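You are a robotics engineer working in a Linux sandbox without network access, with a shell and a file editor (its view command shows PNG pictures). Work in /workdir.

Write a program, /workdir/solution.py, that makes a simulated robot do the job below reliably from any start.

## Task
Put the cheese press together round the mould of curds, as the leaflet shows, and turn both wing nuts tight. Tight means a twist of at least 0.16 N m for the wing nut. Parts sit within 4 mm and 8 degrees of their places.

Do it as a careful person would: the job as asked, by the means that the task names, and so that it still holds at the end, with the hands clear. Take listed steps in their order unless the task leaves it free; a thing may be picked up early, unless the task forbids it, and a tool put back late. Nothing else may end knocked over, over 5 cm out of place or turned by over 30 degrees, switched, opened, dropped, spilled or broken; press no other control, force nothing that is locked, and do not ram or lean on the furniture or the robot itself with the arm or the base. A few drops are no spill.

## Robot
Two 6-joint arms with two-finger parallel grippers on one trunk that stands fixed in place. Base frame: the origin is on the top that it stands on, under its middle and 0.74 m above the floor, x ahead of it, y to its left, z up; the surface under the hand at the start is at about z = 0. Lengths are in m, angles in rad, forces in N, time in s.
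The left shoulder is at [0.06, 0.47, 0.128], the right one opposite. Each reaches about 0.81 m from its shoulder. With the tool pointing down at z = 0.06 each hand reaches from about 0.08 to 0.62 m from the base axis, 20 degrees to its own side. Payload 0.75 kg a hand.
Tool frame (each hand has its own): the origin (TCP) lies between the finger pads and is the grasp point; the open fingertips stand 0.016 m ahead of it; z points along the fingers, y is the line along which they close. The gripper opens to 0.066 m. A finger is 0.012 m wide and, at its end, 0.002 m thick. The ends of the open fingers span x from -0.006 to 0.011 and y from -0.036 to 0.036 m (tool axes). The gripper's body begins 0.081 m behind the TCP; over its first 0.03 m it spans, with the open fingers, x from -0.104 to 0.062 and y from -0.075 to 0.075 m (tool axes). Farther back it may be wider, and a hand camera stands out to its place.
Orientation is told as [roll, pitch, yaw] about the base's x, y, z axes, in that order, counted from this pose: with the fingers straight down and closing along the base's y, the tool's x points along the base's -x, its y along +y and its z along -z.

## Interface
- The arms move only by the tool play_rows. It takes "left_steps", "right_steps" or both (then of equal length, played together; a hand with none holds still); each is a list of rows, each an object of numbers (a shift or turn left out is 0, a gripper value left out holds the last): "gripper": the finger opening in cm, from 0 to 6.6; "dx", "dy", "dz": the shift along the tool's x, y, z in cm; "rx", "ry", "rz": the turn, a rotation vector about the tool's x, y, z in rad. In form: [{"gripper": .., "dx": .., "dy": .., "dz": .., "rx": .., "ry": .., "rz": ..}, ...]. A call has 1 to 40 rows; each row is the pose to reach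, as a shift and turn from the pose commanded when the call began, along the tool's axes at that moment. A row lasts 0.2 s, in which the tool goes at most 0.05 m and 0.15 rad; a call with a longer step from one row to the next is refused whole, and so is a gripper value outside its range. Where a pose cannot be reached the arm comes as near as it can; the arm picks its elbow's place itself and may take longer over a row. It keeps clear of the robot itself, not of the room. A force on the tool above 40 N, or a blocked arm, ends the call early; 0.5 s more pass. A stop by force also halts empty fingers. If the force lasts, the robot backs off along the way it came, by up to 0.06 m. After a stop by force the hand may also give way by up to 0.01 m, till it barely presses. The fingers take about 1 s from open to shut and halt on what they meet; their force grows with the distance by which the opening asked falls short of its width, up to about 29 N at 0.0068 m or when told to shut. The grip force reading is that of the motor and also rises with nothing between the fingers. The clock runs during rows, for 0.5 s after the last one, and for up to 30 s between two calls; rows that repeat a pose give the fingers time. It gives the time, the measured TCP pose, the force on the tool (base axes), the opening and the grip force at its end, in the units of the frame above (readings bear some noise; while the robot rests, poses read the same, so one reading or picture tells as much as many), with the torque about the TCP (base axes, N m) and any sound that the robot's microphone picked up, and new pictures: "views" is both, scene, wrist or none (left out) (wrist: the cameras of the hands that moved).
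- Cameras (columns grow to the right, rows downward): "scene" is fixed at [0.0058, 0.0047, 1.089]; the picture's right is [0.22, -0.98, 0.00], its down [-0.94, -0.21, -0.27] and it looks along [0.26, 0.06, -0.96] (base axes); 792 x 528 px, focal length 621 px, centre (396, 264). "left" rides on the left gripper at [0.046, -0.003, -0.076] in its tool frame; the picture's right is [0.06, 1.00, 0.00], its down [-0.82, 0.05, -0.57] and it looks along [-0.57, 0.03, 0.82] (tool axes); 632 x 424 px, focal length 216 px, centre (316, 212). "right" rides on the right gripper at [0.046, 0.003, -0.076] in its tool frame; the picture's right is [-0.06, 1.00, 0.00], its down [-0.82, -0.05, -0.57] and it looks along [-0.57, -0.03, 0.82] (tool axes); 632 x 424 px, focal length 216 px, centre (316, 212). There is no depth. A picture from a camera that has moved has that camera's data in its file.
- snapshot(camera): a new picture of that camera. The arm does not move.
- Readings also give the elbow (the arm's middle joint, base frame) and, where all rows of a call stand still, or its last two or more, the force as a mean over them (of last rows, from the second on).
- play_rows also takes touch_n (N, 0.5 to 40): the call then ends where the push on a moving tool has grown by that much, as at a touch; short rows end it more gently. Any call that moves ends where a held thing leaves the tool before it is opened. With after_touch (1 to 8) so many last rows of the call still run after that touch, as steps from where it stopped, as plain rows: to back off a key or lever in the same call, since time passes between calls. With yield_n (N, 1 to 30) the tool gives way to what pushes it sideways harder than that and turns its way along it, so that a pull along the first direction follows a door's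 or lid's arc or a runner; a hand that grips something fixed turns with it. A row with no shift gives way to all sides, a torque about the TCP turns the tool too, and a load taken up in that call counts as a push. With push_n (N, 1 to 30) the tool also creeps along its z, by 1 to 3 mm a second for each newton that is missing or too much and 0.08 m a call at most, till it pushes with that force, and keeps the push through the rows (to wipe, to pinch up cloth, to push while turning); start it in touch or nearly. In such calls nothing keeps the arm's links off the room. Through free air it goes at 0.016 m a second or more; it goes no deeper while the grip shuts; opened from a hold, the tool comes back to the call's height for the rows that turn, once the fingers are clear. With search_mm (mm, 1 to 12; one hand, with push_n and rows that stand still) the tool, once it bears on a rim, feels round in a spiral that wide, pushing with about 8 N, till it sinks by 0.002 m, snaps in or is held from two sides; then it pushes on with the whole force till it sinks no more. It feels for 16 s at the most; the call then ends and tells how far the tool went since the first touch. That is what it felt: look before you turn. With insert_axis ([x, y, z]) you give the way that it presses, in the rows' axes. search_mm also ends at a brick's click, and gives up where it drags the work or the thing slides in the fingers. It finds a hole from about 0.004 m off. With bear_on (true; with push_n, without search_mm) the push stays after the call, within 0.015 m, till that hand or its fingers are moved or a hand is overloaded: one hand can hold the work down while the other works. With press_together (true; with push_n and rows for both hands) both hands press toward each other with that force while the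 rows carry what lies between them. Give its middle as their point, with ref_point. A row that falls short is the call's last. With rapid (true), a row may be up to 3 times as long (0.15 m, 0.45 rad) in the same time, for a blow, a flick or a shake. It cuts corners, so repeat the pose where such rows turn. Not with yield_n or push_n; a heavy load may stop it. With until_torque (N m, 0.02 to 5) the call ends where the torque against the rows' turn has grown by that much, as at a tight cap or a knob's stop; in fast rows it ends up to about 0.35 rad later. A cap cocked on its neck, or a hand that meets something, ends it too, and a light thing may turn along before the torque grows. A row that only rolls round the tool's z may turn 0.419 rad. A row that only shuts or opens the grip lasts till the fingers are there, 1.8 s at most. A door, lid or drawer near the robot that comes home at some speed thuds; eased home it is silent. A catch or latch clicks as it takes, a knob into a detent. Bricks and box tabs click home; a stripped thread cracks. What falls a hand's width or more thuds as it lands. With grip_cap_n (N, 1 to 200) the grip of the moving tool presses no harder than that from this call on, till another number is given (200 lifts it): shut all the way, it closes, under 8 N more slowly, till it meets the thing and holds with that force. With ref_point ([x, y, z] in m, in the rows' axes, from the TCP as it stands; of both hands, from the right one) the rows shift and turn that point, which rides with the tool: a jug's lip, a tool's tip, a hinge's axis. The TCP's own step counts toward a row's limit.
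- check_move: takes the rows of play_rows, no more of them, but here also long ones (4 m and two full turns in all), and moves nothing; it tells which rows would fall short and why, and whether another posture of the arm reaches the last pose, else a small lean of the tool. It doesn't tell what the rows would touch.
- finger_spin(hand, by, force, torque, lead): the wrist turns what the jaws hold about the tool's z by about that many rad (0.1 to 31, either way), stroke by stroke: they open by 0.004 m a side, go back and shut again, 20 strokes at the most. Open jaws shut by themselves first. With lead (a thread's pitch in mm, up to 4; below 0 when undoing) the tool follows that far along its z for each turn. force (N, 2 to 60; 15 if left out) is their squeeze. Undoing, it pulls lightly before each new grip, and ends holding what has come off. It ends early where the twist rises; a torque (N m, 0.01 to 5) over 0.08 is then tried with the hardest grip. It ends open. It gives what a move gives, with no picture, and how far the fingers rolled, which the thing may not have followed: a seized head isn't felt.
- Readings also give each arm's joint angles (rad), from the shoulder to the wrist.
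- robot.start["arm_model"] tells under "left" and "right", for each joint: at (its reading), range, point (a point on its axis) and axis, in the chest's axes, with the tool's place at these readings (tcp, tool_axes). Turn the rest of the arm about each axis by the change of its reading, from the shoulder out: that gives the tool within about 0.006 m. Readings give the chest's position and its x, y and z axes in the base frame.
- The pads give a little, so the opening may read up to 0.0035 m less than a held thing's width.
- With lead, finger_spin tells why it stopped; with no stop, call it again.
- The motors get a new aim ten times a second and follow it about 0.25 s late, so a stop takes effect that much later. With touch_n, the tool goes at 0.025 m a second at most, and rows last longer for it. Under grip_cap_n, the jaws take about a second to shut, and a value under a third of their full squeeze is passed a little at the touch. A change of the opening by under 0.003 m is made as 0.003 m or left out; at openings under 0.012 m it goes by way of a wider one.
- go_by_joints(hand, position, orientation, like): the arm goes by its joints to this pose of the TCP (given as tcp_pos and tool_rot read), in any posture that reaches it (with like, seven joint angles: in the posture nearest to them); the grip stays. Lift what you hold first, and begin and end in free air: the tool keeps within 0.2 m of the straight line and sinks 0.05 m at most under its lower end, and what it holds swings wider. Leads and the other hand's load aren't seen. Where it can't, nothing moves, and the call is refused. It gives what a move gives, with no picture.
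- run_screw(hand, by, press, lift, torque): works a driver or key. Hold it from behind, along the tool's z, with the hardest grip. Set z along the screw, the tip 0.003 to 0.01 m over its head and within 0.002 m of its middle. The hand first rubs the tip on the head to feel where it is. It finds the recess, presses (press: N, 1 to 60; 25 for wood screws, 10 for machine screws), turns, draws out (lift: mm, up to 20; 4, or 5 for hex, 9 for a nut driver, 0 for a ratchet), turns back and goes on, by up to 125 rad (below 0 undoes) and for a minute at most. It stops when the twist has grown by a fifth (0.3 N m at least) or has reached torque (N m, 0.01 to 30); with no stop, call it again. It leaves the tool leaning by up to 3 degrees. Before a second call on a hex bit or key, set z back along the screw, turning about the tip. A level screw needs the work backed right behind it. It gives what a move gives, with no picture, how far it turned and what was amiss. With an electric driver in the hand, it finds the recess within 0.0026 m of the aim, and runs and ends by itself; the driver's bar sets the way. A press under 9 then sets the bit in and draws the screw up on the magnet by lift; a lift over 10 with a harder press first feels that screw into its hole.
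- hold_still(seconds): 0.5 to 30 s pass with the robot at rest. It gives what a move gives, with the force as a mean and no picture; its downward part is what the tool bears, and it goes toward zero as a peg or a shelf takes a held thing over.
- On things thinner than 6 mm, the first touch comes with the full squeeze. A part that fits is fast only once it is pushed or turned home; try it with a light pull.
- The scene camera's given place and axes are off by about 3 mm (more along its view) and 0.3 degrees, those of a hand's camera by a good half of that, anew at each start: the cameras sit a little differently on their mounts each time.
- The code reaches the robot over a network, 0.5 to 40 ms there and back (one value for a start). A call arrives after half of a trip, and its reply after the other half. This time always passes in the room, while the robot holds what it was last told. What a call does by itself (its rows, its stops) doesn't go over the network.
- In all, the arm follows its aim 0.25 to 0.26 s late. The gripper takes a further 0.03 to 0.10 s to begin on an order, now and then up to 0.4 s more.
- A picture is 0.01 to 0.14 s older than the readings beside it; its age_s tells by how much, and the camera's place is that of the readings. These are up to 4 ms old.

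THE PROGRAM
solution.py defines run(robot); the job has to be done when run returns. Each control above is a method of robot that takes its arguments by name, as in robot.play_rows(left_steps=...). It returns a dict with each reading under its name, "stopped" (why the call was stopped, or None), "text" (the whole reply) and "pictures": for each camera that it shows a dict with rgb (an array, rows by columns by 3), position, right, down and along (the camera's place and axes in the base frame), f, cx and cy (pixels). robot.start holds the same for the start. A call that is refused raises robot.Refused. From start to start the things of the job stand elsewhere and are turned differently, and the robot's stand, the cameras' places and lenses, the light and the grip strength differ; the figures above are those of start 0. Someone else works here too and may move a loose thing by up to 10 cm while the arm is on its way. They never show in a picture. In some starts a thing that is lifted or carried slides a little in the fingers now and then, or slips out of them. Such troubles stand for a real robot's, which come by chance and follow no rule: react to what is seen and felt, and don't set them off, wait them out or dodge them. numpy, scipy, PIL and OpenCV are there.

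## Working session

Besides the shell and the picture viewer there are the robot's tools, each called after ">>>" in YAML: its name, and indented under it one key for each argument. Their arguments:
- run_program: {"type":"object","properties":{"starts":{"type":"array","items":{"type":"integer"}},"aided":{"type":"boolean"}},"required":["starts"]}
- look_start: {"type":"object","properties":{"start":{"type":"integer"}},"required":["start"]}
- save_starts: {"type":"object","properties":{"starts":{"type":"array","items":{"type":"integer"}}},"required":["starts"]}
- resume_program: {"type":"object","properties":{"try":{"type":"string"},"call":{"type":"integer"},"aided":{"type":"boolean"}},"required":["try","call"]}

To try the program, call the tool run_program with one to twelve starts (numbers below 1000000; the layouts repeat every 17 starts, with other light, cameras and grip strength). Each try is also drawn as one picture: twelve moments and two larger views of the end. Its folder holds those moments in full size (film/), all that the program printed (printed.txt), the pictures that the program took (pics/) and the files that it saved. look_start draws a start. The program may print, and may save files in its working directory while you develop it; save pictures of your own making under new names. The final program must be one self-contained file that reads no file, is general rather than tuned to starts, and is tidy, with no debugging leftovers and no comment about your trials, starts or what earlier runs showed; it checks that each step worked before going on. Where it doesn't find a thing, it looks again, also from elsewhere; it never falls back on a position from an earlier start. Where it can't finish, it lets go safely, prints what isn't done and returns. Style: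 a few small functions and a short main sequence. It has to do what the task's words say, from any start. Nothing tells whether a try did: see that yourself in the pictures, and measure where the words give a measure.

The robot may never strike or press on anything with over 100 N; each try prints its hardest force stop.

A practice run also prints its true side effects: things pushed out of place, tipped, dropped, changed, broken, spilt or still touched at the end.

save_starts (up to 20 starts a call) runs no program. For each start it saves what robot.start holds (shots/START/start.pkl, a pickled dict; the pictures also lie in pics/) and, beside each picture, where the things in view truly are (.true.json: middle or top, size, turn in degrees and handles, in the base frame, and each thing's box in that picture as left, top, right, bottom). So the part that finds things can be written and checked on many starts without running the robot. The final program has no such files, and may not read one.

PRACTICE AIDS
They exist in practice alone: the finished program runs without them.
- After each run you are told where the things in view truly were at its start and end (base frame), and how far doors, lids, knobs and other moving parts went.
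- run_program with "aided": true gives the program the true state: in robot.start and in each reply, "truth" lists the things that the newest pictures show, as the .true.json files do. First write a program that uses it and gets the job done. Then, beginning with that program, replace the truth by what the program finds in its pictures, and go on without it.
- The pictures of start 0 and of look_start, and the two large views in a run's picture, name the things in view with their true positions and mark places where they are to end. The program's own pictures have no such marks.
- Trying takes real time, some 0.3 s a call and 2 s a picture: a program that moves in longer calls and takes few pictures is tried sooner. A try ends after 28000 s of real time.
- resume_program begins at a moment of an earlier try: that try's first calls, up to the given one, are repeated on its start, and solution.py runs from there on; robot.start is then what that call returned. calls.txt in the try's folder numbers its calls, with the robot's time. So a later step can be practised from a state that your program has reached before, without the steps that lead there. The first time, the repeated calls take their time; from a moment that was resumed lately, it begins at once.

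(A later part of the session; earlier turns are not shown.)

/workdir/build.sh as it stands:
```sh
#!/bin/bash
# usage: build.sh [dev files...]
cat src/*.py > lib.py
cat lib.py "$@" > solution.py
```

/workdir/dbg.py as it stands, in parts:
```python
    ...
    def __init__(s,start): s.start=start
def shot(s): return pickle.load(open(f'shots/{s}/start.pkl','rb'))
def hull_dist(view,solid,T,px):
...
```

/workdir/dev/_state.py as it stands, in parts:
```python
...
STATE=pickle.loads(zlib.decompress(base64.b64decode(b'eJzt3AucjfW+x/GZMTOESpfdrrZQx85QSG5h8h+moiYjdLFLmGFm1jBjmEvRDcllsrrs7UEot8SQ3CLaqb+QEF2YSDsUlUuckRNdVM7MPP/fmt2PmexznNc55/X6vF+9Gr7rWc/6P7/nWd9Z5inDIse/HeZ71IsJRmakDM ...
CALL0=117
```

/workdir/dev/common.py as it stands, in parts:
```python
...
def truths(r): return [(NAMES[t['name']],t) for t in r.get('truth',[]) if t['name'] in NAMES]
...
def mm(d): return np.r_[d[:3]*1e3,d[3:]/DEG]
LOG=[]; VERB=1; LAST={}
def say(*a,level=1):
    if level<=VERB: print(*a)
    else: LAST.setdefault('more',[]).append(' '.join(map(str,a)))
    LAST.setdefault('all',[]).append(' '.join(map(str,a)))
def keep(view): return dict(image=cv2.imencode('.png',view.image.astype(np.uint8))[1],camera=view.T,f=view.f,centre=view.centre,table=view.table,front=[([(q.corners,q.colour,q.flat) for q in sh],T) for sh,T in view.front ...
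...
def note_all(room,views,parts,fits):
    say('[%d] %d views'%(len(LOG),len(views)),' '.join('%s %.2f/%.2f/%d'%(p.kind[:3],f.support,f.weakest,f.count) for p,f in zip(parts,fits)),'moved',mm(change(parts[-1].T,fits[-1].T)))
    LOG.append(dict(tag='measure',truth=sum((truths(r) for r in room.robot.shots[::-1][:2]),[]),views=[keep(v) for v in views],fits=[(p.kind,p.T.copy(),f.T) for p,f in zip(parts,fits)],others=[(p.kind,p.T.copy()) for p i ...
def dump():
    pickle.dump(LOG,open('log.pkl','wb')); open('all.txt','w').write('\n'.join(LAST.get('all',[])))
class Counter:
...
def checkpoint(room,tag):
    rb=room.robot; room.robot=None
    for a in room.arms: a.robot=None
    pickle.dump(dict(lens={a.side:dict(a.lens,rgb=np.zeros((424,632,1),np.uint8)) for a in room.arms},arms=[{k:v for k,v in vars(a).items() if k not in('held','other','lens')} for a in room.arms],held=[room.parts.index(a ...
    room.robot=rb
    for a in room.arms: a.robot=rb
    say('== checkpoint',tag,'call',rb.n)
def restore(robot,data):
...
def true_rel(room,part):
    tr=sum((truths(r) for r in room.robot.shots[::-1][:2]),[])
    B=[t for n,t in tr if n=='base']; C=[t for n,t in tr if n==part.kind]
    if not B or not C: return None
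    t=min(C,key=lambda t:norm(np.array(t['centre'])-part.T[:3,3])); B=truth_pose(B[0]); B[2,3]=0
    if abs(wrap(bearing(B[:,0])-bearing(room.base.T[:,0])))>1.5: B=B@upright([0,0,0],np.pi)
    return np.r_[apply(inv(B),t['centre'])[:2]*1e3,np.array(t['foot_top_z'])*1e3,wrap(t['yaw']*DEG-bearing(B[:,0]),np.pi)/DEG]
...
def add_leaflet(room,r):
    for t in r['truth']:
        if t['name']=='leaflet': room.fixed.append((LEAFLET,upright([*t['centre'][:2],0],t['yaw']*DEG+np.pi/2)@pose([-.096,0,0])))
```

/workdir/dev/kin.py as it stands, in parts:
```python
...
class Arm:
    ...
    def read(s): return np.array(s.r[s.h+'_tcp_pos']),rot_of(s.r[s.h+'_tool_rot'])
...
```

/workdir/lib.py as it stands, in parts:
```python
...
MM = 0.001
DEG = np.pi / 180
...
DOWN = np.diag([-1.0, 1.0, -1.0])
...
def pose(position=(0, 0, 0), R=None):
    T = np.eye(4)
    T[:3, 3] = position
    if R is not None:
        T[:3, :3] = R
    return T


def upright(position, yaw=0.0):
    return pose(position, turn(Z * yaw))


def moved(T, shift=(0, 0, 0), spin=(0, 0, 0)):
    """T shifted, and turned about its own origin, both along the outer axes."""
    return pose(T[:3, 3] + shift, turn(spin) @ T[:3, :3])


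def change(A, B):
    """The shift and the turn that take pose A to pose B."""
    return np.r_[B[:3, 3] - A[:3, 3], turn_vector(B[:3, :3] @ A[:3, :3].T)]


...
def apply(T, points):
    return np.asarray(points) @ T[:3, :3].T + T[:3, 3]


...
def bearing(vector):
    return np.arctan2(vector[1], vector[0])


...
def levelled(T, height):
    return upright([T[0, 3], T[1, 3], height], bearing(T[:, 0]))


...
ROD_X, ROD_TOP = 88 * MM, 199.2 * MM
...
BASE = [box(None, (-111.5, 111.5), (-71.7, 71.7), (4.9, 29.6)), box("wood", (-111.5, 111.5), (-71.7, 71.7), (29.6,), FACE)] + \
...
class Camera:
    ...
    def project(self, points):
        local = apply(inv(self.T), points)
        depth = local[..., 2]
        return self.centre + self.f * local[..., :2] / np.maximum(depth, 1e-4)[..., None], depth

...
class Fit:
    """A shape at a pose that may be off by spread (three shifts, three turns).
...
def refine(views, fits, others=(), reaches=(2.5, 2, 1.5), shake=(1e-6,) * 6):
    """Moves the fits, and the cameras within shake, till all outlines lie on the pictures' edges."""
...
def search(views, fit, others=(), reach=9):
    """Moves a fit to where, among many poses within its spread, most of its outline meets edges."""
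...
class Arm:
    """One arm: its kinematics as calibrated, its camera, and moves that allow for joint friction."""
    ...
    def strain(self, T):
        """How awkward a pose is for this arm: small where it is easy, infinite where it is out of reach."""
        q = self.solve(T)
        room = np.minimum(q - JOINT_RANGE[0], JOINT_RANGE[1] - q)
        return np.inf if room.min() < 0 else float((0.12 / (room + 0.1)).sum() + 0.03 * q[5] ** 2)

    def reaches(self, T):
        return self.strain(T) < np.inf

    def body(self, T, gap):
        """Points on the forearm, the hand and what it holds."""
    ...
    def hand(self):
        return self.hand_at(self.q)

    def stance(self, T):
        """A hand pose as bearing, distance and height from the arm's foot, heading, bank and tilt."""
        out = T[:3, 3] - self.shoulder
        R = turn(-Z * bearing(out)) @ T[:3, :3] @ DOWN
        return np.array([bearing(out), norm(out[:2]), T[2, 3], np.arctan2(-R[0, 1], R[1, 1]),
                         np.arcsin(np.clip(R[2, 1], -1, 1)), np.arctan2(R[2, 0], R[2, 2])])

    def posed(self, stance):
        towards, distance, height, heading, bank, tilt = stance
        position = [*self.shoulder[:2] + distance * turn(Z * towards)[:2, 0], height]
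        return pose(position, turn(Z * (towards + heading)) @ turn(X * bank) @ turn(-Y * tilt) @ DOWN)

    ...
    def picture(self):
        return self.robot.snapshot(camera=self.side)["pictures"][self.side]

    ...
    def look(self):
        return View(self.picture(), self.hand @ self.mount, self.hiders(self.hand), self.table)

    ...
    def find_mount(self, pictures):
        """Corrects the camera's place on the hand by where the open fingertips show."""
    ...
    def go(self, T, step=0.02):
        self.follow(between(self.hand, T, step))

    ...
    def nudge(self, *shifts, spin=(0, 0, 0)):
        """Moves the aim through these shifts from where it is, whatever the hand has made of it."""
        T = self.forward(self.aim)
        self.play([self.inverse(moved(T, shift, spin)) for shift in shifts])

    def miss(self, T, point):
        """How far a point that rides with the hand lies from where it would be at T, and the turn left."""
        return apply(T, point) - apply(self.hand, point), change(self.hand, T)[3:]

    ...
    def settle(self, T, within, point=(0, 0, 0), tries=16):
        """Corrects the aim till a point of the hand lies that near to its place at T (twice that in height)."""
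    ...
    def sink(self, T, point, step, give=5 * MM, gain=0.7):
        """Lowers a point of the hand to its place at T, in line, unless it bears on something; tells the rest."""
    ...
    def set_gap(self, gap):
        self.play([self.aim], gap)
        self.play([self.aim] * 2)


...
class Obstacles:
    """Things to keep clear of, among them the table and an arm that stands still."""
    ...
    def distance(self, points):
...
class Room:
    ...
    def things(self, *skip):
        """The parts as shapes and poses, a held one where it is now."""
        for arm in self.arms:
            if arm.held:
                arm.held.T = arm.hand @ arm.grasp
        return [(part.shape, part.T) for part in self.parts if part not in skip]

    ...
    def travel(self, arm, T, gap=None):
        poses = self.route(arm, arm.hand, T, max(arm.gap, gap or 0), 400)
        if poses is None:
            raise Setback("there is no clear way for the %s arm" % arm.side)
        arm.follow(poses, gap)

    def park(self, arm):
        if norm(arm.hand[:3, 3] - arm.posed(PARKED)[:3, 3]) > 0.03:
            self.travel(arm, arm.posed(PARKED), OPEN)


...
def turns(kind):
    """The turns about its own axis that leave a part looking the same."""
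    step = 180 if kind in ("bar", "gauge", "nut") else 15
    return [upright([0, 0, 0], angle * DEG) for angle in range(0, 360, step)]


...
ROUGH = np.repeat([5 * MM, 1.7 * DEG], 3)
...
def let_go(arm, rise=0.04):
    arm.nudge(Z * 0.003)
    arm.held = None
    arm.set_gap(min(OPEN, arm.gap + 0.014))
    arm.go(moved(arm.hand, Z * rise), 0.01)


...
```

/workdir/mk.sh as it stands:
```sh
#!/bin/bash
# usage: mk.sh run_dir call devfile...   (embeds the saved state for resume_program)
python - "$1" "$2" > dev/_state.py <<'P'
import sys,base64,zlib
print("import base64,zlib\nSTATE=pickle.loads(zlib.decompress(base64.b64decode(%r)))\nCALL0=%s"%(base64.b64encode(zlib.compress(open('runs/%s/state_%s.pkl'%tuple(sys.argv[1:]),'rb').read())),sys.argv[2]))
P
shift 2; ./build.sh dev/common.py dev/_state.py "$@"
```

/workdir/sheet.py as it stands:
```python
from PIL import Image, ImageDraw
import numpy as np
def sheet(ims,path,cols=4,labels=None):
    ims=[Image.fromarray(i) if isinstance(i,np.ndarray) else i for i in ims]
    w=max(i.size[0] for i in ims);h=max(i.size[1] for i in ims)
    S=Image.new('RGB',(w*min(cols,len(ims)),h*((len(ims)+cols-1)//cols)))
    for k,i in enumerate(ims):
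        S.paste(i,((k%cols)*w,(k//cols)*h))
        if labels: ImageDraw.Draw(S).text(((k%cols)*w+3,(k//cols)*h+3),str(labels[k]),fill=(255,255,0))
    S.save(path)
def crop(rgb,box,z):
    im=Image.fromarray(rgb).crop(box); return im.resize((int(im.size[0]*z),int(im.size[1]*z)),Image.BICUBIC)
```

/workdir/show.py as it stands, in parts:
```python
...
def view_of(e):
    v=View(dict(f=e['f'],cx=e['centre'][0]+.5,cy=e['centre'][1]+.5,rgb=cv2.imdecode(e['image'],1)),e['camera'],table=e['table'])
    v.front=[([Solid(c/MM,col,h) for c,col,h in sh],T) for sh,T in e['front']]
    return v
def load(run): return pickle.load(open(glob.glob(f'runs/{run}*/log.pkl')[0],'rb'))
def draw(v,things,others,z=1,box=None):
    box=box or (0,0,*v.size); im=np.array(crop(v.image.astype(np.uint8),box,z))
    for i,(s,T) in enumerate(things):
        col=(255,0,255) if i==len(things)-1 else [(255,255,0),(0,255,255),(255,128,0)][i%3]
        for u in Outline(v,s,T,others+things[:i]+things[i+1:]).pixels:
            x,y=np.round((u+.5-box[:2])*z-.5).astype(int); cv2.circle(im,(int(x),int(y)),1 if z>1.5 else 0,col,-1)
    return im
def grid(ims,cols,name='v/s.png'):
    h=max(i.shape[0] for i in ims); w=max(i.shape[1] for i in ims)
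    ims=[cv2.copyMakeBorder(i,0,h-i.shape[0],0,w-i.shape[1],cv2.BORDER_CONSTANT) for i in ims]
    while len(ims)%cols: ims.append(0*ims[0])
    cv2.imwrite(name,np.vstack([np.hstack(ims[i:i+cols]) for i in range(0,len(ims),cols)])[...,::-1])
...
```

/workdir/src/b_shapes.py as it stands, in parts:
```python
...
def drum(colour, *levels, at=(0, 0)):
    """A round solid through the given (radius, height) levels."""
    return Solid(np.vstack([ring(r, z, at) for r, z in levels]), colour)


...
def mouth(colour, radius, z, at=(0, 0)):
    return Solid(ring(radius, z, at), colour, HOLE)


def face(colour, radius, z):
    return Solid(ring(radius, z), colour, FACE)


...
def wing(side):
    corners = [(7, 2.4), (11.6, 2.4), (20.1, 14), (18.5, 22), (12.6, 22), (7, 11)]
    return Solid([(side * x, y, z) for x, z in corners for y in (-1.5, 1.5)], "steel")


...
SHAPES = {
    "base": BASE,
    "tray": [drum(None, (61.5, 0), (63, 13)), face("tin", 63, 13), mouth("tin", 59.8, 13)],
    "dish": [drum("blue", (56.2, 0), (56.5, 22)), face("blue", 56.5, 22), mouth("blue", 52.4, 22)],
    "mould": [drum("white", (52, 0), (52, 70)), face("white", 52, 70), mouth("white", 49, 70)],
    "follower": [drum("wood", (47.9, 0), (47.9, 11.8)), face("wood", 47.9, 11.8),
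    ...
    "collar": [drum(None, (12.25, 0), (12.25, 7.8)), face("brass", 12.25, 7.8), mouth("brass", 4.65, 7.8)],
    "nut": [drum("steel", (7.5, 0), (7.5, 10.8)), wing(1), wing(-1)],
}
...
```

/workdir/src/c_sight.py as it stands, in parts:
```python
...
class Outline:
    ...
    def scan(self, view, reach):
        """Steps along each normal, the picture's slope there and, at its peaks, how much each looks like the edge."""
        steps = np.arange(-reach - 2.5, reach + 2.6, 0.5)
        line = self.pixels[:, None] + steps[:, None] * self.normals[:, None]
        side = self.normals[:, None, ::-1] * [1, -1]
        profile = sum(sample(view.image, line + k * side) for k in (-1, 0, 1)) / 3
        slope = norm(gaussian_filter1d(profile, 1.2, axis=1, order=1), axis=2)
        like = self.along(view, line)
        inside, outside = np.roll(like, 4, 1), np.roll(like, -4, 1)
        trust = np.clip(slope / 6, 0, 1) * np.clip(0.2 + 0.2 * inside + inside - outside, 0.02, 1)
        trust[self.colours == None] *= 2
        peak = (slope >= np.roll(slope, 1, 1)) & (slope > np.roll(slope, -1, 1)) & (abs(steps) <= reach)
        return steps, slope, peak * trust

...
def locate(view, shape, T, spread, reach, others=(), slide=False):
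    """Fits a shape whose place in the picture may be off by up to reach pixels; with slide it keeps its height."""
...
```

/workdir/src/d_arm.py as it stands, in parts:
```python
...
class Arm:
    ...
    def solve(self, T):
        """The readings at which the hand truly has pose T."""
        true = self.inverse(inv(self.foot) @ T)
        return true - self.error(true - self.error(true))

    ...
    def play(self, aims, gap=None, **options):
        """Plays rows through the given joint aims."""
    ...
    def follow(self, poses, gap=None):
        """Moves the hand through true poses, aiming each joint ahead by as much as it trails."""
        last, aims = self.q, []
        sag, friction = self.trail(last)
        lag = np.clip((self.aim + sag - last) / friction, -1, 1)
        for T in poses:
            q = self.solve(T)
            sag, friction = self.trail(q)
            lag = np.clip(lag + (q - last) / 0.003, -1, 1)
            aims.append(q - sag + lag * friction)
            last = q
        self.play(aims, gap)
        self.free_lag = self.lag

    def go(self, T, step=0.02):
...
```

>>> resume_program:
  try: "019_start14"
  call: 117
  aided: true

```text
start 14: the program ran to its end; ended at 229 s after 50 calls; force stops 0; side effects: cp nut0 is still touched; picture: runs/020_start14/film.png
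truly, at the start (base frame, m): cheese press base middle [0.205, 0.041, 0.1], turned -97.0 degrees; drip tray middle [0.373, 0.204, 0.007], turned -91.0 degrees; draining dish middle [0.202, 0.266, 0.011], turned -88.0 degrees; curd mould middle [0.146, -0.204, 0.035], turned -7.0 degrees; wooden follower middle [0.308, -0.406, 0.015], turned -114.0 degrees; pusher block middle [0.315, -0.169, 0.017], turned -9.0 degrees; pressure bar middle [0.339, -0.002, 0.01], turned -83.0 degrees; pressure gauge middle [0.305, 0.375, 0.036], turned -90.0 degrees; press spring middle [0.061, 0.053, 0.015], turned 67.0 degrees; brass collar middle [-0.001, 0.223, 0.004], turned 152.0 degrees; press spring middle [0.058, -0.172, 0.015], turned -69.0 degrees; brass collar middle [0.006, -0.127, 0.004], turned -168.0 degrees; wing nut middle [0.096, 0.22, 0.008], turned 95.0 degrees; wing nut middle [0.196, -0.367, 0.008], turned -16.0 degrees; leaflet middle [0.593, -0.007, 0.133], turned -90.0 degrees; dairy towel middle [0.58, -0.37, 0.008], turned -82.0 degrees
truly, at the end (base frame, m): cheese press base middle [0.205, 0.038, 0.104], turned -98.0 degrees; drip tray middle [0.373, 0.204, 0.007], turned -91.0 degrees; draining dish middle [0.202, 0.266, 0.011], turned -88.0 degrees; curd mould middle [0.146, -0.204, 0.035], turned -7.0 degrees; wooden follower middle [0.308, -0.406, 0.015], turned -114.0 degrees; pusher block middle [0.315, -0.169, 0.017], turned -9.0 degrees; pressure bar middle [0.339, -0.002, 0.01], turned -83.0 degrees; pressure gauge middle [0.305, 0.375, 0.036], turned -90.0 degrees; press spring middle [0.061, 0.053, 0.015], turned 67.0 degrees; brass collar middle [-0.001, 0.223, 0.004], turned 152.0 degrees; press spring middle [0.058, -0.172, 0.015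], turned -69.0 degrees; brass collar middle [0.006, -0.127, 0.004], turned -168.0 degrees; wing nut middle [0.217, 0.121, 0.217], turned -86.0 degrees; wing nut middle [0.196, -0.367, 0.008], turned -16.0 degrees; leaflet middle [0.593, -0.007, 0.133], turned -90.0 degrees
0 start [-88.8  -0.4 198.  220.   73. ] gap 0.0384 F [2.3 6.6 8.4] Tz -0.36 lag 3.1 z 199.3
1 opened [-88.8  -0.4 198.  220.   73. ] gap 0.0505 F [1.  0.8 2.4] Tz -0.09 lag -2.8 z 195.3
2 waited [-88.8  -0.4 198.  220.   73. ] gap 0.0505 F [0.2 1.3 1.2] Tz -0.15 lag -2.8 z 195.3
3 shut [-87.8  -0.2 198.  220.   73. ] gap 0.0384 F [1.3 1.7 3. ] Tz -0.03 lag -2.9 z 195.2
4 turned 20 [-88.8  -0.4 198.  220.   52. ] gap 0.0384 F [-0.3  3.8  3.8] Tz -0.23 lag -2.6 z 194.8
5 turned 40 [-88.3  -0.3 198.  220.   35. ] gap 0.0384 F [-0.3 10.3  3.4] Tz 0.07 lag -3.4 z 194.4
6 turned 60 [-87.3  -0.2 200.  222.   14. ] gap 0.0384 F [1.9 8.5 4.2] Tz 0.02 lag -3.5 z 195.5
7 pull [-86.1   0.5 200.  222.   13. ] gap 0.0384 F [-0.4 11.4  0.7] Tz -0.05 lag -8.2 z 195.7
8 pull [-86.1   0.5 202.  224.   13. ] gap 0.0384 F [-2.3  9.9 -4.2] Tz -0.03 lag -11.1 z 197.8
9 pull [-85.   -0.3 203.  227.   13. ] gap 0.0384 F [-4.6  8.2 -6.8] Tz 0.02 lag -14.0 z 199.9
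10 pull [-83.9   0.3 205.  229.   12. ] gap 0.0384 F [-3.5  5.7 -8.2] Tz 0.08 lag -16.9 z 201.9
```

```bash
cd /workdir
cat > dev/e11.py <<'E'
def run(robot):
    robot=Counter(robot)
    try:
        robot.n=CALL0; room=restore(robot,STATE); len(room.fixed)<5 and add_leaflet(room,robot.snapshot(camera='scene'))
        arm=room.arms[1]; rod=min(apply(room.base.T,[[ROD_X,0,.055],[-ROD_X,0,.055]]),key=lambda p:p[1]); ob=Obstacles(room.fixed+room.things(room.base)); best=[]
        for h in range(-90,91,10):
            for t in (55,62,70):
                s=arm.stance(pose(rod)); s[3:]=h*DEG,0,t*DEG; T=arm.posed(s)@pose([-.0025,0,-.008])
                if arm.reaches(T) and arm.reaches(T@pose([0,0,-.04])) and arm.reaches(moved(T,[0,-.07,0])): best.append((arm.strain(T)+.02/max(1e-4,min(ob.distance(arm.body(x,.03)) for x in (T,T@pose([0,0,-.04]),moved(T,[0,-.07,0])))),h,t,T))
        c,h,t,T=min(best,key=lambda b:b[0]); say(c,h,t)
        room.travel(arm,T@pose([0,0,-.04]),.04); arm.go(T,.01); arm.settle(T,.001); arm.set_gap(0); say('gap',arm.gap)
        def tr():
            B=[t for n,t in truths(robot.snapshot(camera='scene')) if n=='base'][0]; say(B['centre'],B['yaw'],B['foot_top_z'],'F',arm.force,arm.miss(T2,(0,0,0))[0]*1e3)
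        for d in ([.01,-.02,0],[.02,-.04,0],[.0,-.07,0]):
            T2=moved(T,d); arm.go(T2,.005); arm.settle(T2,.003,tries=4); tr()
        arm.set_gap(.04); arm.go(arm.hand@pose([0,0,-.04])); tr()
    finally: dump()
E
./mk.sh 010_start14 53 dev/e11.py
```

```text
(no output)
```

>>> resume_program:
  try: "010_start14"
  call: 53
  aided: true

```text
start 14: the program ran to its end; ended at 150 s after 21 calls; force stops 0; side effects: none; picture: runs/021_start14/film.png
truly, at the start (base frame, m): cheese press base middle [0.205, 0.041, 0.1], turned -97.0 degrees; drip tray middle [0.373, 0.204, 0.007], turned -91.0 degrees; draining dish middle [0.202, 0.266, 0.011], turned -88.0 degrees; curd mould middle [0.146, -0.204, 0.035], turned -7.0 degrees; wooden follower middle [0.308, -0.406, 0.015], turned -114.0 degrees; pusher block middle [0.315, -0.169, 0.017], turned -9.0 degrees; pressure bar middle [0.339, -0.002, 0.01], turned -83.0 degrees; pressure gauge middle [0.305, 0.375, 0.036], turned -90.0 degrees; press spring middle [0.061, 0.053, 0.015], turned 67.0 degrees; brass collar middle [-0.001, 0.223, 0.004], turned 152.0 degrees; press spring middle [0.058, -0.172, 0.015], turned -69.0 degrees; brass collar middle [0.006, -0.127, 0.004], turned -168.0 degrees; wing nut middle [0.096, 0.22, 0.008], turned 95.0 degrees; wing nut middle [0.196, -0.367, 0.008], turned -16.0 degrees; leaflet middle [0.593, -0.007, 0.133], turned -90.0 degrees; dairy towel middle [0.58, -0.37, 0.008], turned -82.0 degrees
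truly, at the end (base frame, m): cheese press base middle [0.206, -0.029, 0.1], turned -97.0 degrees; drip tray middle [0.373, 0.204, 0.007], turned -91.0 degrees; draining dish middle [0.202, 0.266, 0.011], turned -88.0 degrees; curd mould middle [0.146, -0.204, 0.035], turned -7.0 degrees; wooden follower middle [0.308, -0.406, 0.015], turned -114.0 degrees; pusher block middle [0.315, -0.169, 0.017], turned -9.0 degrees; pressure bar middle [0.339, -0.002, 0.01], turned -83.0 degrees; pressure gauge middle [0.305, 0.375, 0.036], turned -90.0 degrees; press spring middle [0.061, 0.053, 0.015], turned 67.0 degrees; brass collar middle [-0.001, 0.223, 0.004], turned 152.0 degrees; press spring middle [0.058, -0.172, 0.015], turned -69.0 degrees; brass collar middle [0.006, -0.127, 0.004], turned -168.0 degrees; wing nut middle [0.096, 0.22, 0.008], turned 95.0 degrees; wing nut middle [0.196, -0.367, 0.008], turned -16.0 degrees; leaflet middle [0.593, -0.007, 0.133], turned -90.0 degrees; dairy towel middle [0.58, -0.37, 0.008], turned -82.0 degrees
1.9580777 90 55
gap 0.0072
[0.209, 0.023, 0.1] -95.0 [0.0, 0.199] F [ 6.3 11.8 -8.1] [ 2.43 -1.01  1.97]
[0.216, 0.001, 0.1] -92.0 [0.0, 0.199] F [ 6.3 11.  -8.5] [0.64 1.52 1.81]
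[0.206, -0.029, 0.1] -97.0 [0.0, 0.199] F [ 7.2  9.5 -7.6] [-1.6   0.21  2.03]
[0.206, -0.029, 0.1] -97.0 [0.0, 0.199] F [-0.3  0.4 -4.4] [-33.51  12.35 -28.71]
```

```bash
cd /workdir
cat > dev/e10.py <<'E'
def run(robot):
    robot=Counter(robot)
    try:
        robot.n=CALL0; room=restore(robot,STATE)
        arm=[a for a in room.arms if a.held][0]; part=arm.held; grasp=arm.grasp; pt=grasp[:3,3]
        def tr(tag):
            arm.other.picture(); v=arm.look(); LOG.append(dict(tag=tag,views=[keep(v)],fits=[('nut',part.T,arm.hand@grasp)],others=[])); say(len(LOG)-1,tag,np.round(true_rel(room,part),1),'F',arm.force,'lag %.1f'%(arm.lag*1e3),'bel',(apply(inv(room.base.T)@arm.hand,pt)*1e3).round(1))
        H=arm.hand; tr('start')
        for d in ([3,0],[0,-3],[-2,0],[0,2],[0,0]):
            T=moved(H,room.base.T[:3,:3]@[d[0]*MM,d[1]*MM,0])
            arm.go(moved(T,Z*.012)); arm.sink(moved(T,Z*.002),pt,3*MM); arm.settle(T,.4*MM,pt); tr('over %s'%d)
            arm.sink(moved(T,-Z*.012),pt,1*MM); tr('  down')
            if d!=[0,0]: arm.go(moved(arm.hand,Z*.008)); tr('  up')
        arm.nudge(Z*.003); arm.held=None; arm.set_gap(.056); arm.go(moved(arm.hand,Z*.04),.01); part.T=room.base.T@upright([-ROD_X,0,.198],bearing((inv(room.base.T)@H@grasp)[:,0])); room.park(arm.other); checkpoint(room,'released')
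    finally: dump()
E
./mk.sh 019_start14 105 dev/e10.py
```

```text
(no output)
```

>>> resume_program:
  try: "019_start14"
  call: 105
  aided: true

```text
start 14: the program ran to its end; ended at 289 s after 148 calls; force stops 0; side effects: none; picture: runs/022_start14/film.png
truly, at the start (base frame, m): cheese press base middle [0.205, 0.041, 0.1], turned -97.0 degrees; drip tray middle [0.373, 0.204, 0.007], turned -91.0 degrees; draining dish middle [0.202, 0.266, 0.011], turned -88.0 degrees; curd mould middle [0.146, -0.204, 0.035], turned -7.0 degrees; wooden follower middle [0.308, -0.406, 0.015], turned -114.0 degrees; pusher block middle [0.315, -0.169, 0.017], turned -9.0 degrees; pressure bar middle [0.339, -0.002, 0.01], turned -83.0 degrees; pressure gauge middle [0.305, 0.375, 0.036], turned -90.0 degrees; press spring middle [0.061, 0.053, 0.015], turned 67.0 degrees; brass collar middle [-0.001, 0.223, 0.004], turned 152.0 degrees; press spring middle [0.058, -0.172, 0.015], turned -69.0 degrees; brass collar middle [0.006, -0.127, 0.004], turned -168.0 degrees; wing nut middle [0.096, 0.22, 0.008], turned 95.0 degrees; wing nut middle [0.196, -0.367, 0.008], turned -16.0 degrees; leaflet middle [0.593, -0.007, 0.133], turned -90.0 degrees; dairy towel middle [0.58, -0.37, 0.008], turned -82.0 degrees
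truly, at the end (base frame, m): cheese press base middle [0.209, 0.043, 0.1], turned -98.0 degrees; drip tray middle [0.373, 0.204, 0.007], turned -91.0 degrees; draining dish middle [0.202, 0.266, 0.011], turned -88.0 degrees; curd mould middle [0.146, -0.204, 0.035], turned -7.0 degrees; wooden follower middle [0.308, -0.406, 0.015], turned -114.0 degrees; pusher block middle [0.315, -0.169, 0.017], turned -9.0 degrees; pressure bar middle [0.339, -0.002, 0.01], turned -83.0 degrees; pressure gauge middle [0.305, 0.375, 0.036], turned -90.0 degrees; press spring middle [0.061, 0.053, 0.015], turned 67.0 degrees; brass collar middle [-0.001, 0.223, 0.004], turned 152.0 degrees; press spring middle [0.058, -0.172, 0.015], turned -69.0 degrees; brass collar middle [0.006, -0.127, 0.004], turned -168.0 degrees; wing nut middle [0.2, 0.109, 0.038], turned 173.0 degrees; wing nut middle [0.196, -0.367, 0.008], turned -16.0 degrees; dairy towel middle [0.58, -0.37, 0.008], turned -82.0 degrees; leaflet middle [0.593, -0.007, 0.133], turned -90.0 degrees
0 start [-88.8   1.2 202.  225.   73. ] F [-0.6 -0.7  2.6] lag -2.8 bel [-88.2   0.2 202.6]
1 over [3, 0] [-85.6  -1.9 204.  227.   78. ] F [ 6.5 -5.2  0.6] lag -7.4 bel [-83.8   0.2 204.6]
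2   down [-85.6  -1.9 203.  227.   78. ] F [ 6.5 -4.7 -0.4] lag -6.8 bel [-84.4   0.2 204.3]
3   up [-87.7  -1.2 212.  236.   78. ] F [-0.2 -0.4 -5.8] lag -12.6 bel [-86.3   0.5 212.7]
4 over [0, -3] [-89.2  -4.5 202.  224.   78. ] F [-0.6 -1.2  3.5] lag -2.1 bel [-88.4  -3.1 202.5]
5   down [-89.2  -4.5 198.  221.   78. ] F [-3.4  6.   4.3] lag 1.1 bel [-88.   -2.9 199. ]
6   up [-90.2  -4.6 205.  229.   78. ] F [-0.5 -0.6 -5.4] lag -13.5 bel [-88.5  -2.6 206.2]
7 over [-2, 0] [-91.6  -1.8 201.  224.   78. ] F [-3.5  0.7 -4. ] lag -9.4 bel [-90.9   0.2 201.7]
8   down [-91.6  -1.8 201.  224.   78. ] F [-3.4  2.6 -0.8] lag -7.5 bel [-90.6   0.4 201.6]
9   up [-94.6  -2.2 209.  233.   78. ] F [-0.9  0.  -5.3] lag -12.2 bel [-93.1  -0.1 210.1]
10 over [0, 2] [-89.    0.6 203.  226.   79. ] F [ 4.5 -1.  -2.4] lag -10.8 bel [-87.6   2.6 203.4]
11   down [-87.8  -0.2 198.  220.   78. ] F [1.2 7.  9.7] lag 1.3 bel [-88.    3.2 198.7]
12   up [-87.8  -0.2 198.  220.   78. ] F [  1.3  -2.9 -11.3] lag -20.6 bel [-89.    3.8 198.9]
13 over [0, 0] [-87.5  -2.2 202.  225.   79. ] F [ 6.3 -4.1  0.6] lag -6.6 bel [-88.2   1.2 203. ]
14   down [-87.5  -2.2 202.  225.   79. ] F [ 6.3 -4.1  0.6] lag -6.6 bel [-88.2   1.2 203. ]
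== checkpoint released call 253
```

```bash
cd /workdir
python - <<'E'
p='src/d_arm.py'; s=open(p).read()
s=s.replace('''        self.play(aims, gap)
        self.free_lag = self.lag
''','''        heights = [T[2, 3] for T in [self.hand, *poses]]
        self.play(aims, gap)
        self.free_lag = self.lag if heights[-1] < max(heights[-3:]) - 4 * MM else max(self.lag, -1.5 * MM)
''')
open(p,'w').write(s)
E
cat > src/i_nuts.py <<'E'

# ---------------------------------------------------------------- turning the wing nuts

ON_HUB = pose([0, 0, 0.0205], DOWN)
ON_ROD = np.array([2 * MM, 2 * MM, 2 * MM, 0.3 * DEG, 0.3 * DEG, 8 * DEG])
ROLL_END, WIDE = 1.6, 0.056


def roll_to(arm, angle, gap=None, step=0.35, **options):
    """Turns the wrist alone till its reading is about that angle."""
    by = angle - arm.aim[5]
    count = int(abs(by) / step) + 1
    arm.play([arm.aim + np.eye(6)[5] * by * (k + 1) / count for k in range(count)], gap, **options)


def over_nut(arm, nut):
    """The hand pose that takes a nut by its hub from above, with the wrist wound back."""
    hands = [nut.T @ twist @ ON_HUB for twist in turns("nut")]
    return min(hands, key=lambda T: abs(arm.solve(T)[5] - (ROLL_END - np.pi + 0.2)))


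def find_nut(room, nut, views):
    fit, others = Fit(nut.shape, nut.T, ON_ROD), room.things(nut)
    search(views, fit, others)
    refine(views, [fit], others, shake=np.repeat([0.2 * MM, 0.1 * DEG], 3))
    note_all(room, views, [nut], [fit])
    if fit.support > 0.5:
        nut.T = levelled(fit.T, fit.T[2, 3])
    return fit.support > 0.5

E
cat > dev/e10.py <<'E'
def run(robot):
    robot=Counter(robot)
    try:
        robot.n=CALL0; room=restore(robot,STATE)
        arm=[a for a in room.arms if a.held][0]; nut=arm.held; room.things()
        nut.T=room.base.T@upright([-ROD_X,0,.198],bearing((inv(room.base.T)@nut.T)[:,0])); let_go(arm); room.park(arm.other)
        room.travel(arm,moved(over_nut(arm,nut),Z*.035),WIDE); q=arm.aim[5]
        v=[arm.look()]; roll_to(arm,q+np.pi); v.append(arm.look()); roll_to(arm,q); find_nut(room,nut,v)
        T=over_nut(arm,nut); arm.go(moved(T,Z*.015)); arm.sink(T,(0,0,0),3*MM); checkpoint(room,'at nut')
        for k in range(9):
            T=over_nut(arm,nut); arm.settle(T,.6*MM); m=arm.miss(T,(0,0,0))[0]*1e3
            arm.play([arm.aim],0.0); g=arm.gap; t0=arm.torque[2]; q0=arm.q[5]; F0=arm.force; H=arm.hand
            roll_to(arm,ROLL_END); say(k,'miss',m,'gap',g,arm.gap,'Tz',t0,arm.torque[2],'rolled %.0f lag %.1f mrad'%((arm.q[5]-q0)/DEG,(arm.aim[5]-arm.q[5])*1e3),'F',arm.force-F0,'hand',mm(change(H,arm.hand))[:3])
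            nut.T=moved(nut.T,(0,0,-.0006),-Z*(arm.q[5]-q0))
            arm.play([arm.aim],WIDE); v=[arm.look()]; roll_to(arm,ROLL_END-np.pi); say('   back Tz',arm.torque[2],'lag %.1f'%((arm.aim[5]-arm.q[5])*1e3)); v.append(arm.look()); find_nut(room,nut,v)
            say('   z %.1f'%(nut.T[2,3]*1e3),'true',[(t['centre'],t['foot_top_z'],t['yaw']) for n,t in truths(robot.last) if n=='nut'][:1],'yaw %.0f'%(bearing(nut.T[:,0])/DEG))
    finally: dump()
E
./mk.sh 019_start14 117 dev/e10.py
```

```text
(no output)
```

>>> resume_program:
  try: "019_start14"
  call: 117
  aided: true

```text
start 14: the program crashed; ended at 276 s after 69 calls; force stops 0; side effects: none; picture: runs/023_start14/film.png
truly, at the start (base frame, m): cheese press base middle [0.205, 0.041, 0.1], turned -97.0 degrees; drip tray middle [0.373, 0.204, 0.007], turned -91.0 degrees; draining dish middle [0.202, 0.266, 0.011], turned -88.0 degrees; curd mould middle [0.146, -0.204, 0.035], turned -7.0 degrees; wooden follower middle [0.308, -0.406, 0.015], turned -114.0 degrees; pusher block middle [0.315, -0.169, 0.017], turned -9.0 degrees; pressure bar middle [0.339, -0.002, 0.01], turned -83.0 degrees; pressure gauge middle [0.305, 0.375, 0.036], turned -90.0 degrees; press spring middle [0.061, 0.053, 0.015], turned 67.0 degrees; brass collar middle [-0.001, 0.223, 0.004], turned 152.0 degrees; press spring middle [0.058, -0.172, 0.015], turned -69.0 degrees; brass collar middle [0.006, -0.127, 0.004], turned -168.0 degrees; wing nut middle [0.096, 0.22, 0.008], turned 95.0 degrees; wing nut middle [0.196, -0.367, 0.008], turned -16.0 degrees; leaflet middle [0.593, -0.007, 0.133], turned -90.0 degrees; dairy towel middle [0.58, -0.37, 0.008], turned -82.0 degrees
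truly, at the end (base frame, m): cheese press base middle [0.206, 0.045, 0.1], turned -97.0 degrees; drip tray middle [0.373, 0.204, 0.007], turned -91.0 degrees; draining dish middle [0.202, 0.266, 0.011], turned -88.0 degrees; curd mould middle [0.146, -0.204, 0.035], turned -7.0 degrees; wooden follower middle [0.308, -0.406, 0.015], turned -114.0 degrees; pusher block middle [0.315, -0.169, 0.017], turned -9.0 degrees; pressure bar middle [0.339, -0.002, 0.01], turned -83.0 degrees; pressure gauge middle [0.305, 0.375, 0.036], turned -90.0 degrees; press spring middle [0.061, 0.053, 0.015], turned 67.0 degrees; brass collar middle [-0.001, 0.223, 0.004], turned 152.0 degrees; press spring middle [0.058, -0.172, 0.015], turned -69.0 degrees; brass collar middle [0.006, -0.127, 0.004], turned -168.0 degrees; wing nut middle [0.217, 0.132, 0.208], turned -144.0 degrees; wing nut middle [0.196, -0.367, 0.008], turned -16.0 degrees; leaflet middle [0.593, -0.007, 0.133], turned -90.0 degrees; dairy towel middle [0.58, -0.37, 0.008], turned -82.0 degrees
[0] 2 views nut 0.74/0.63/127 moved [0.53 1.12 5.25 0.33 0.36 2.65]
== checkpoint at nut call 135
0 miss [ 0.16 -1.87  1.19] gap 0.0152 0.0152 Tz 0.14 0.14 rolled 134 lag 22.0 mrad F [-0.4  4.1 -3.3] hand [0.54 1.18 0.22]
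   back Tz -0.12 lag 1.4
[1] 2 views nut 0.59/0.34/156 moved [-0.23  2.81 -0.65  0.3  -0.02  0.15]
   z 202.0 true [([0.217, 0.132, 0.209], [0.198, 0.22], -159.0)] yaw -158
1 miss [-0.3  -0.13  0.45] gap 0.0152 0.0152 Tz -0.08 0.18 rolled 180 lag 27.2 mrad F [ 0.9 -1.5  3.4] hand [-0.75 -0.55 -0.7 ]
   back Tz -0.1 lag -5.4
[2] 2 views nut 0.66/0.39/160 moved [ 0.77  1.    0.88  0.25  0.39 -0.03]
   z 202.3 true [([0.217, 0.132, 0.208], [0.197, 0.219], 21.0)] yaw 22
2 miss [0.1  0.53 0.19] gap 0.0152 0.0148 Tz -0.02 0.13 rolled 180 lag 20.3 mrad F [-1.6  1.8 -2.4] hand [-1.4  -0.35 -0.62]
   back Tz -0.14 lag -0.5
[3] 2 views nut 0.57/0.42/160 moved [ 0.46  0.76  1.51  0.67  0.27 11.86]
   z 203.2 true [([0.217, 0.132, 0.208], [0.197, 0.219], -144.0)] yaw -146
Traceback (most recent call last):
  File "solution.py", line 1355, in run
    T=over_nut(arm,nut); arm.settle(T,.6*MM); m=arm.miss(T,(0,0,0))[0]*1e3
                         ~~~~~~~~~~^^^^^^^^^
  File "solution.py", line 684, in settle
    self.correct(T, point, (gain, gain, gain * (abs(shift[2]) > within)))
    ~~~~~~~~~~~~^^^^^^^^^^^^^^^^^^^^^^^^^^^^^^^^^^^^^^^^^^^^^^^^^^^^^^^^^
  File "solution.py", line 672, in correct
    self.nudge(shift * gain + extra - np.cross(spin, self.hand[:3, :3] @ point), spin=spin)
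    ~~~~~~~~~~^^^^^^^^^^^^^^^^^^^^^^^^^^^^^^^^^^^^^^^^^^^^^^^^^^^^^^^^^^^^^^^^^^^^^^^^^^^^^
  File "solution.py", line 663, in nudge
    self.play([self.inverse(moved(T, shift, spin)) for shift in shifts])
    ~~~~~~~~~^^^^^^^^^^^^^^^^^^^^^^^^^^^^^^^^^^^^^^^^^^^^^^^^^^^^^^^^^^^
  File "solution.py", line 630, in play
    reply = self.robot.play_rows(**{self.side + "_steps": rows}, **options)
  File "solution.py", line 1295, in call
    s.n+=1; s.last=f(**kw)
                   ~^^^^^^
Refused: row 1 steps farther than a row can; nothing moved
```

```bash
cd /workdir && python show.py 023 4 0z70 1z70 2z70 3z70 && python -c "
import cv2; im=cv2.imread('v/s.png'); cv2.imwrite('v/s.png',cv2.resize(im,None,fx=.8,fy=.8,interpolation=cv2.INTER_AREA))"
```

```text
(no output)
```

View /workdir/v/s.png

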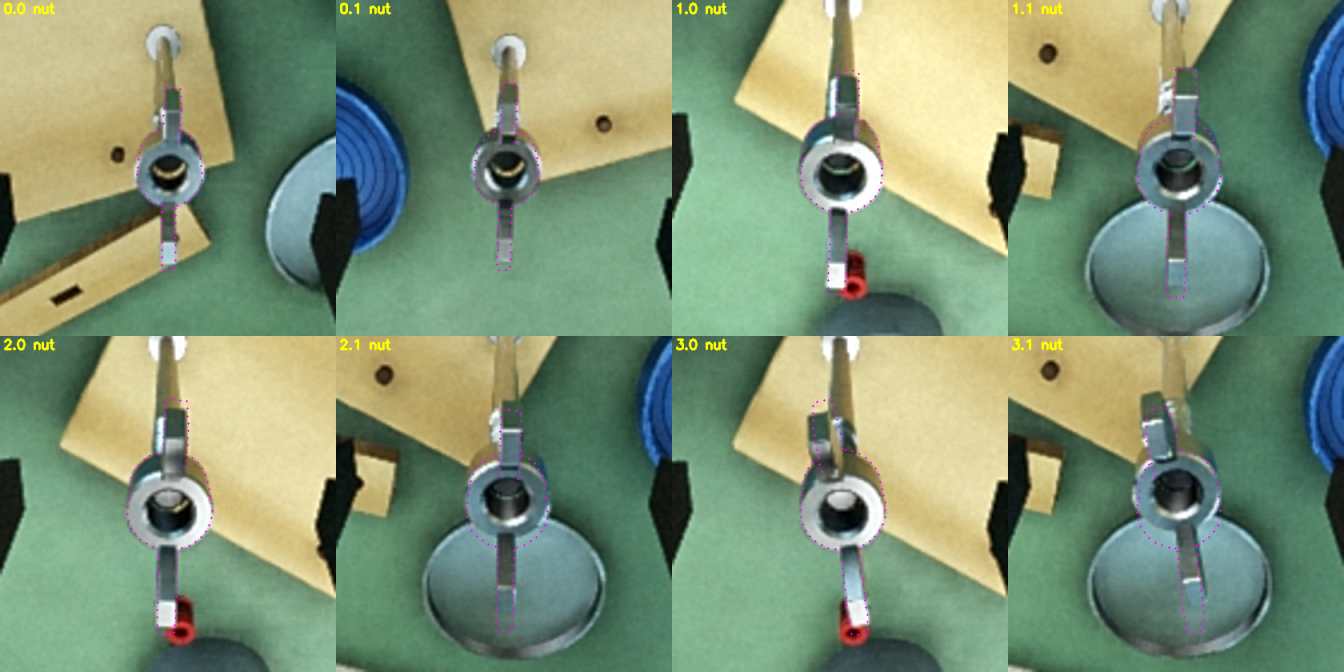

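```bash
cd /workdir && python - <<'E'
p='src/b_shapes.py'; s=open(p).read()
s=s.replace('''"nut": [drum("steel", (7.5, 0), (7.5, 10.8)), wing(1), wing(-1)],''','''"nut": [drum("steel", (7.5, 0), (7.5, 10.8)), face(None, 7.5, 10.8), mouth(None, 3.7, 10.4), wing(1), wing(-1)],''')
open(p,'w').write(s)
E
./build.sh; cat > an37.py <<'E'
from show import *
L=load('023'); ims=[]
for i,e in enumerate(L):
    V=[view_of(x) for x in e['views']]; k,G,T=e['fits'][0]; G=G.copy(); G[2,3]=.1978; oth=[(SHAPES[k2],T2) for k2,T2 in e['others']]
    for v in V:
        f=Fit(SHAPES[k],G,ON_ROD*[2,2,.1,1,1,1]); search([v],f,oth,reach=14); refine([v],[f],oth); print(i,'%.2f %.2f %d'%(f.support,f.weakest,f.count),(f.T[:3,3]*1e3).round(1),round(bearing(f.T[:,0])/DEG))
        c=v.project(apply(f.T,[0,0,.011]))[0].astype(int); ims.append(draw(v,[(f.shape,f.T)],oth,4,(c[0]-35,c[1]-55,c[0]+35,c[1]+55)))
grid(ims,4)
E
python an37.py
```

```text
0 0.73 0.52 98 [220.3 129.2 198. ] -25
0 0.74 0.55 100 [216.1 131.  197.8] -24
1 0.69 0.60 119 [215.7 132.4 198.2] -158
1 0.45 0.38 122 [218.5 133.6 198.1] -158
2 0.70 0.57 123 [216.2 133.2 198.2] 22
2 0.54 0.51 125 [214.9 132.7 197.7] 22
3 0.61 0.52 122 [216.  133.4 198. ] -147
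3 0.54 0.48 127 [214.4 132.3 197.7] -147
```

View /workdir/v/s.png

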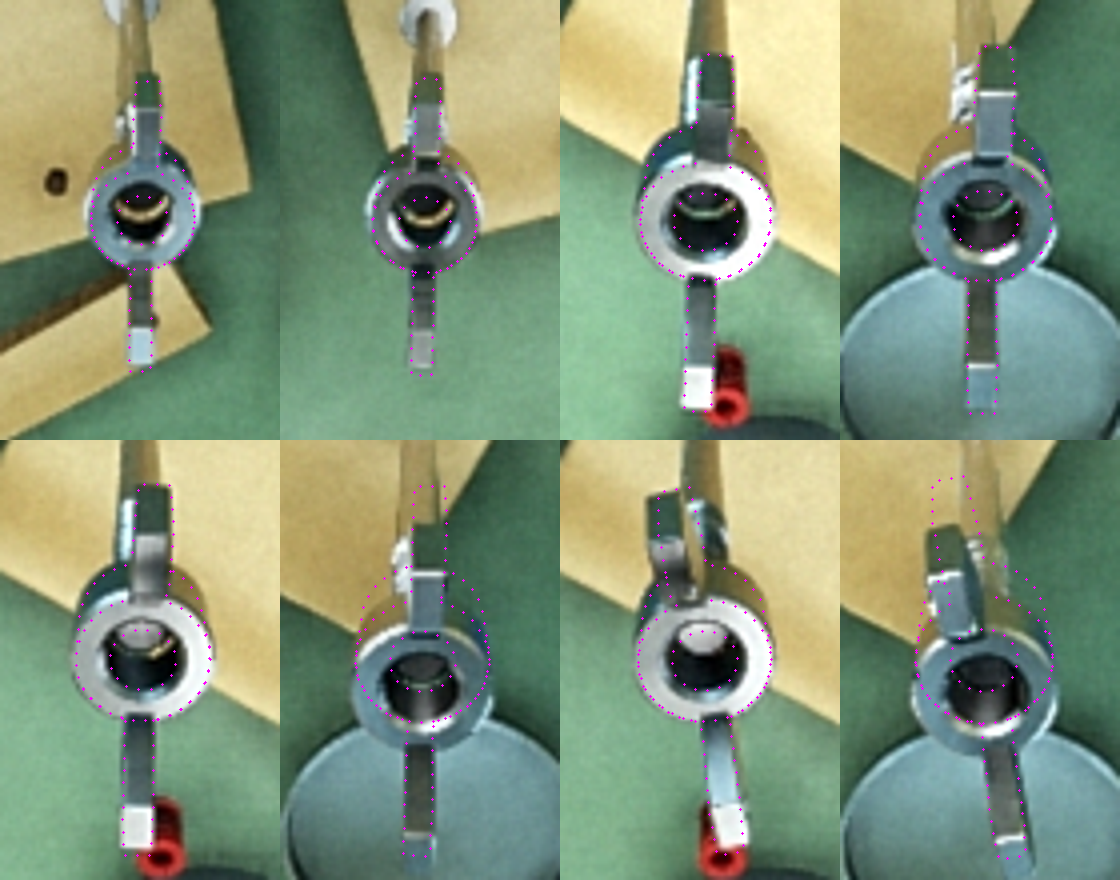

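```bash
cd /workdir && python - <<'E'
p='src/c_sight.py'; s=open(p).read()
s=s.replace('''        trust = np.clip(slope / 6, 0, 1) * np.clip(0.2 + 0.2 * inside + inside - outside, 0.02, 1)
        trust[self.colours == None] *= 2
''','''        trust = np.clip(0.2 + 0.2 * inside + inside - outside, 0.02, 1)
        shiny = np.isin(self.colours, [None, "steel"])
        trust[shiny] = 0.4 + 0.3 * trust[shiny] * (self.colours[shiny] == "steel")[:, None]
        trust *= np.clip(slope / 6, 0, 1)
''')
open(p,'w').write(s)
E
./build.sh; cat > an37.py <<'E'
from show import *
L=load('023'); ims=[]
for i,e in enumerate(L):
    V=[view_of(x) for x in e['views']]; k,G,T=e['fits'][0]; G=G.copy(); G[2,3]=.1978; oth=[(SHAPES[k2],T2) for k2,T2 in e['others']]; B=oth[0][1]
    for v in V:
        b=locate(v,BASE,B,ROUGH,0,oth[1:]+[(SHAPES[k],G)]); 
        f=Fit(SHAPES[k],G,ON_ROD*[2,2,.1,1,1,1]); search([v],f,oth,reach=14); refine([v],[f],oth)
        g=Fit(SHAPES[k],f.T,ON_ROD*[3,3,3,1,1,1]); refine([v],[g],oth)
        print(i,'%.2f %.2f %d'%(f.support,f.weakest,f.count),(f.T[:3,3]*1e3).round(1),round(bearing(f.T[:,0])/DEG),'free',(g.T[:3,3]*1e3).round(1),'| base %.2f/%d'%(b.support,b.count),mm(change(B,b.T)).round(1),'rod',(apply(b.T,[-.088,0,.198])*1e3).round(1))
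E
python an37.py
```

```text
0 0.68 0.52 98 [219.2 129.8 197.9] -25 free [216.5 130.7 206.1] | base 0.95/373 [ 0.9  0.9  0.7  0.2  0.1 -0.3] rod [219.  129.2 199. ]
0 0.70 0.45 100 [216.5 130.8 197.7] -24 free [217.5 130.3 201.9] | base 0.90/425 [ 0.4  1.   0.3 -0.1 -0.4 -0.3] rod [216.7 130.3 198.3]
1 0.68 0.49 120 [215.9 132.5 198.4] -158 free [217.6 133.2 202.1] | base 0.92/335 [ 0.4  3.9  0.3  0.3 -0.9  0.2] rod [214.1 132.2 198.8]
1 0.62 0.41 122 [218.4 133.5 198.2] -158 free [216.5 132.4 203.3] | base 0.86/245 [ 1.4  3.7  0.1 -0.  -0.1  0.4] rod [217.5 133.1 198.1]
2 0.75 0.60 123 [216.3 133.2 198.3] 22 free [218.  134.  201.8] | base 0.94/333 [ 1.4  4.4 -0.2  0.2 -1.   0.6] rod [214.3 132.8 198.4]
2 0.75 0.70 120 [218.5 133.9 198.3] 22 free [215.8 132.9 203.5] | base 0.88/269 [ 1.5  4.3  0.4  0.  -0.   0.8] rod [217.4 133.5 198.4]
3 0.64 0.61 122 [216.2 133.5 198. ] -149 free [217.5 134.1 200.7] | base 0.94/331 [ 0.9  4.6 -0.2  0.  -0.4  0.6] rod [215.9 133.8 197.9]
3 0.70 0.68 122 [218.2 133.9 197.9] -145 free [216.6 133.3 201.3] | base 0.88/257 [ 1.6  4.3  0.2 -0.2  0.1  0.7] rod [218.  134.1 198. ]
```

```bash
cd /workdir && cat > an38.py <<'E'
from dbg import *
class Fake:
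    def __init__(s,start): s.start=start
for run,call in (('009_start13',50),('010_start14',53)):
    d=pickle.load(open(f'runs/{run}/state_{call}.pkl','rb')); st=pickle.load(open('shots/%s/start.pkl'%run[9:],'rb'))
    for a in d['arms']:
        b=Arm(Fake(st),a['side']); print(run,a['side'],'find',mm(change(b.camera,a['camera'])),'calib',mm(change(a['camera'],a['mount'])),'sag',a['sag']*1e3)
R=[]
for s in range(0,34):
    st=pickle.load(open(f'shots/{s}/start.pkl','rb'))
    for side in ('left','right'):
        b=Arm(Fake(st),side); c=b.camera.copy(); b.find_mount([st['pictures'][side]]); R.append(np.r_[mm(change(c,b.camera)),c[:3,3]*1e3])
R=np.array(R); print(np.median(R,0),R.std(0))
E
python an38.py
```

```text
009_start13 left find [ 0.52  0.81 -2.79  0.04  0.1   0.01] calib [ 0.87 -0.64 -0.97 -0.1   0.02  0.02] sag [-0.12  1.32  0.53]
009_start13 right find [-2.78 -0.94  1.03 -0.19 -0.07 -0.17] calib [ 0.81 -0.82 -0.05  0.02 -0.08  0.04] sag [-0.26  1.04  0.38]
010_start14 left find [-3.24 -0.69  1.64  0.2   0.21  0.09] calib [-0.28 -0.6  -0.8  -0.21  0.1   0.03] sag [-0.26  0.05  0.36]
010_start14 right find [-2.4  -0.6   2.9  -0.18 -0.1  -0.08] calib [ 0.35  0.56 -0.8   0.17  0.06 -0.02] sag [ 0.41  0.11 -0.43]
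[ -1.65  -0.39   0.34   0.04   0.03   0.    47.28   0.48 -76.21] [2.12 0.99 2.03 0.2  0.11 0.3  1.22 2.61 0.62]
```

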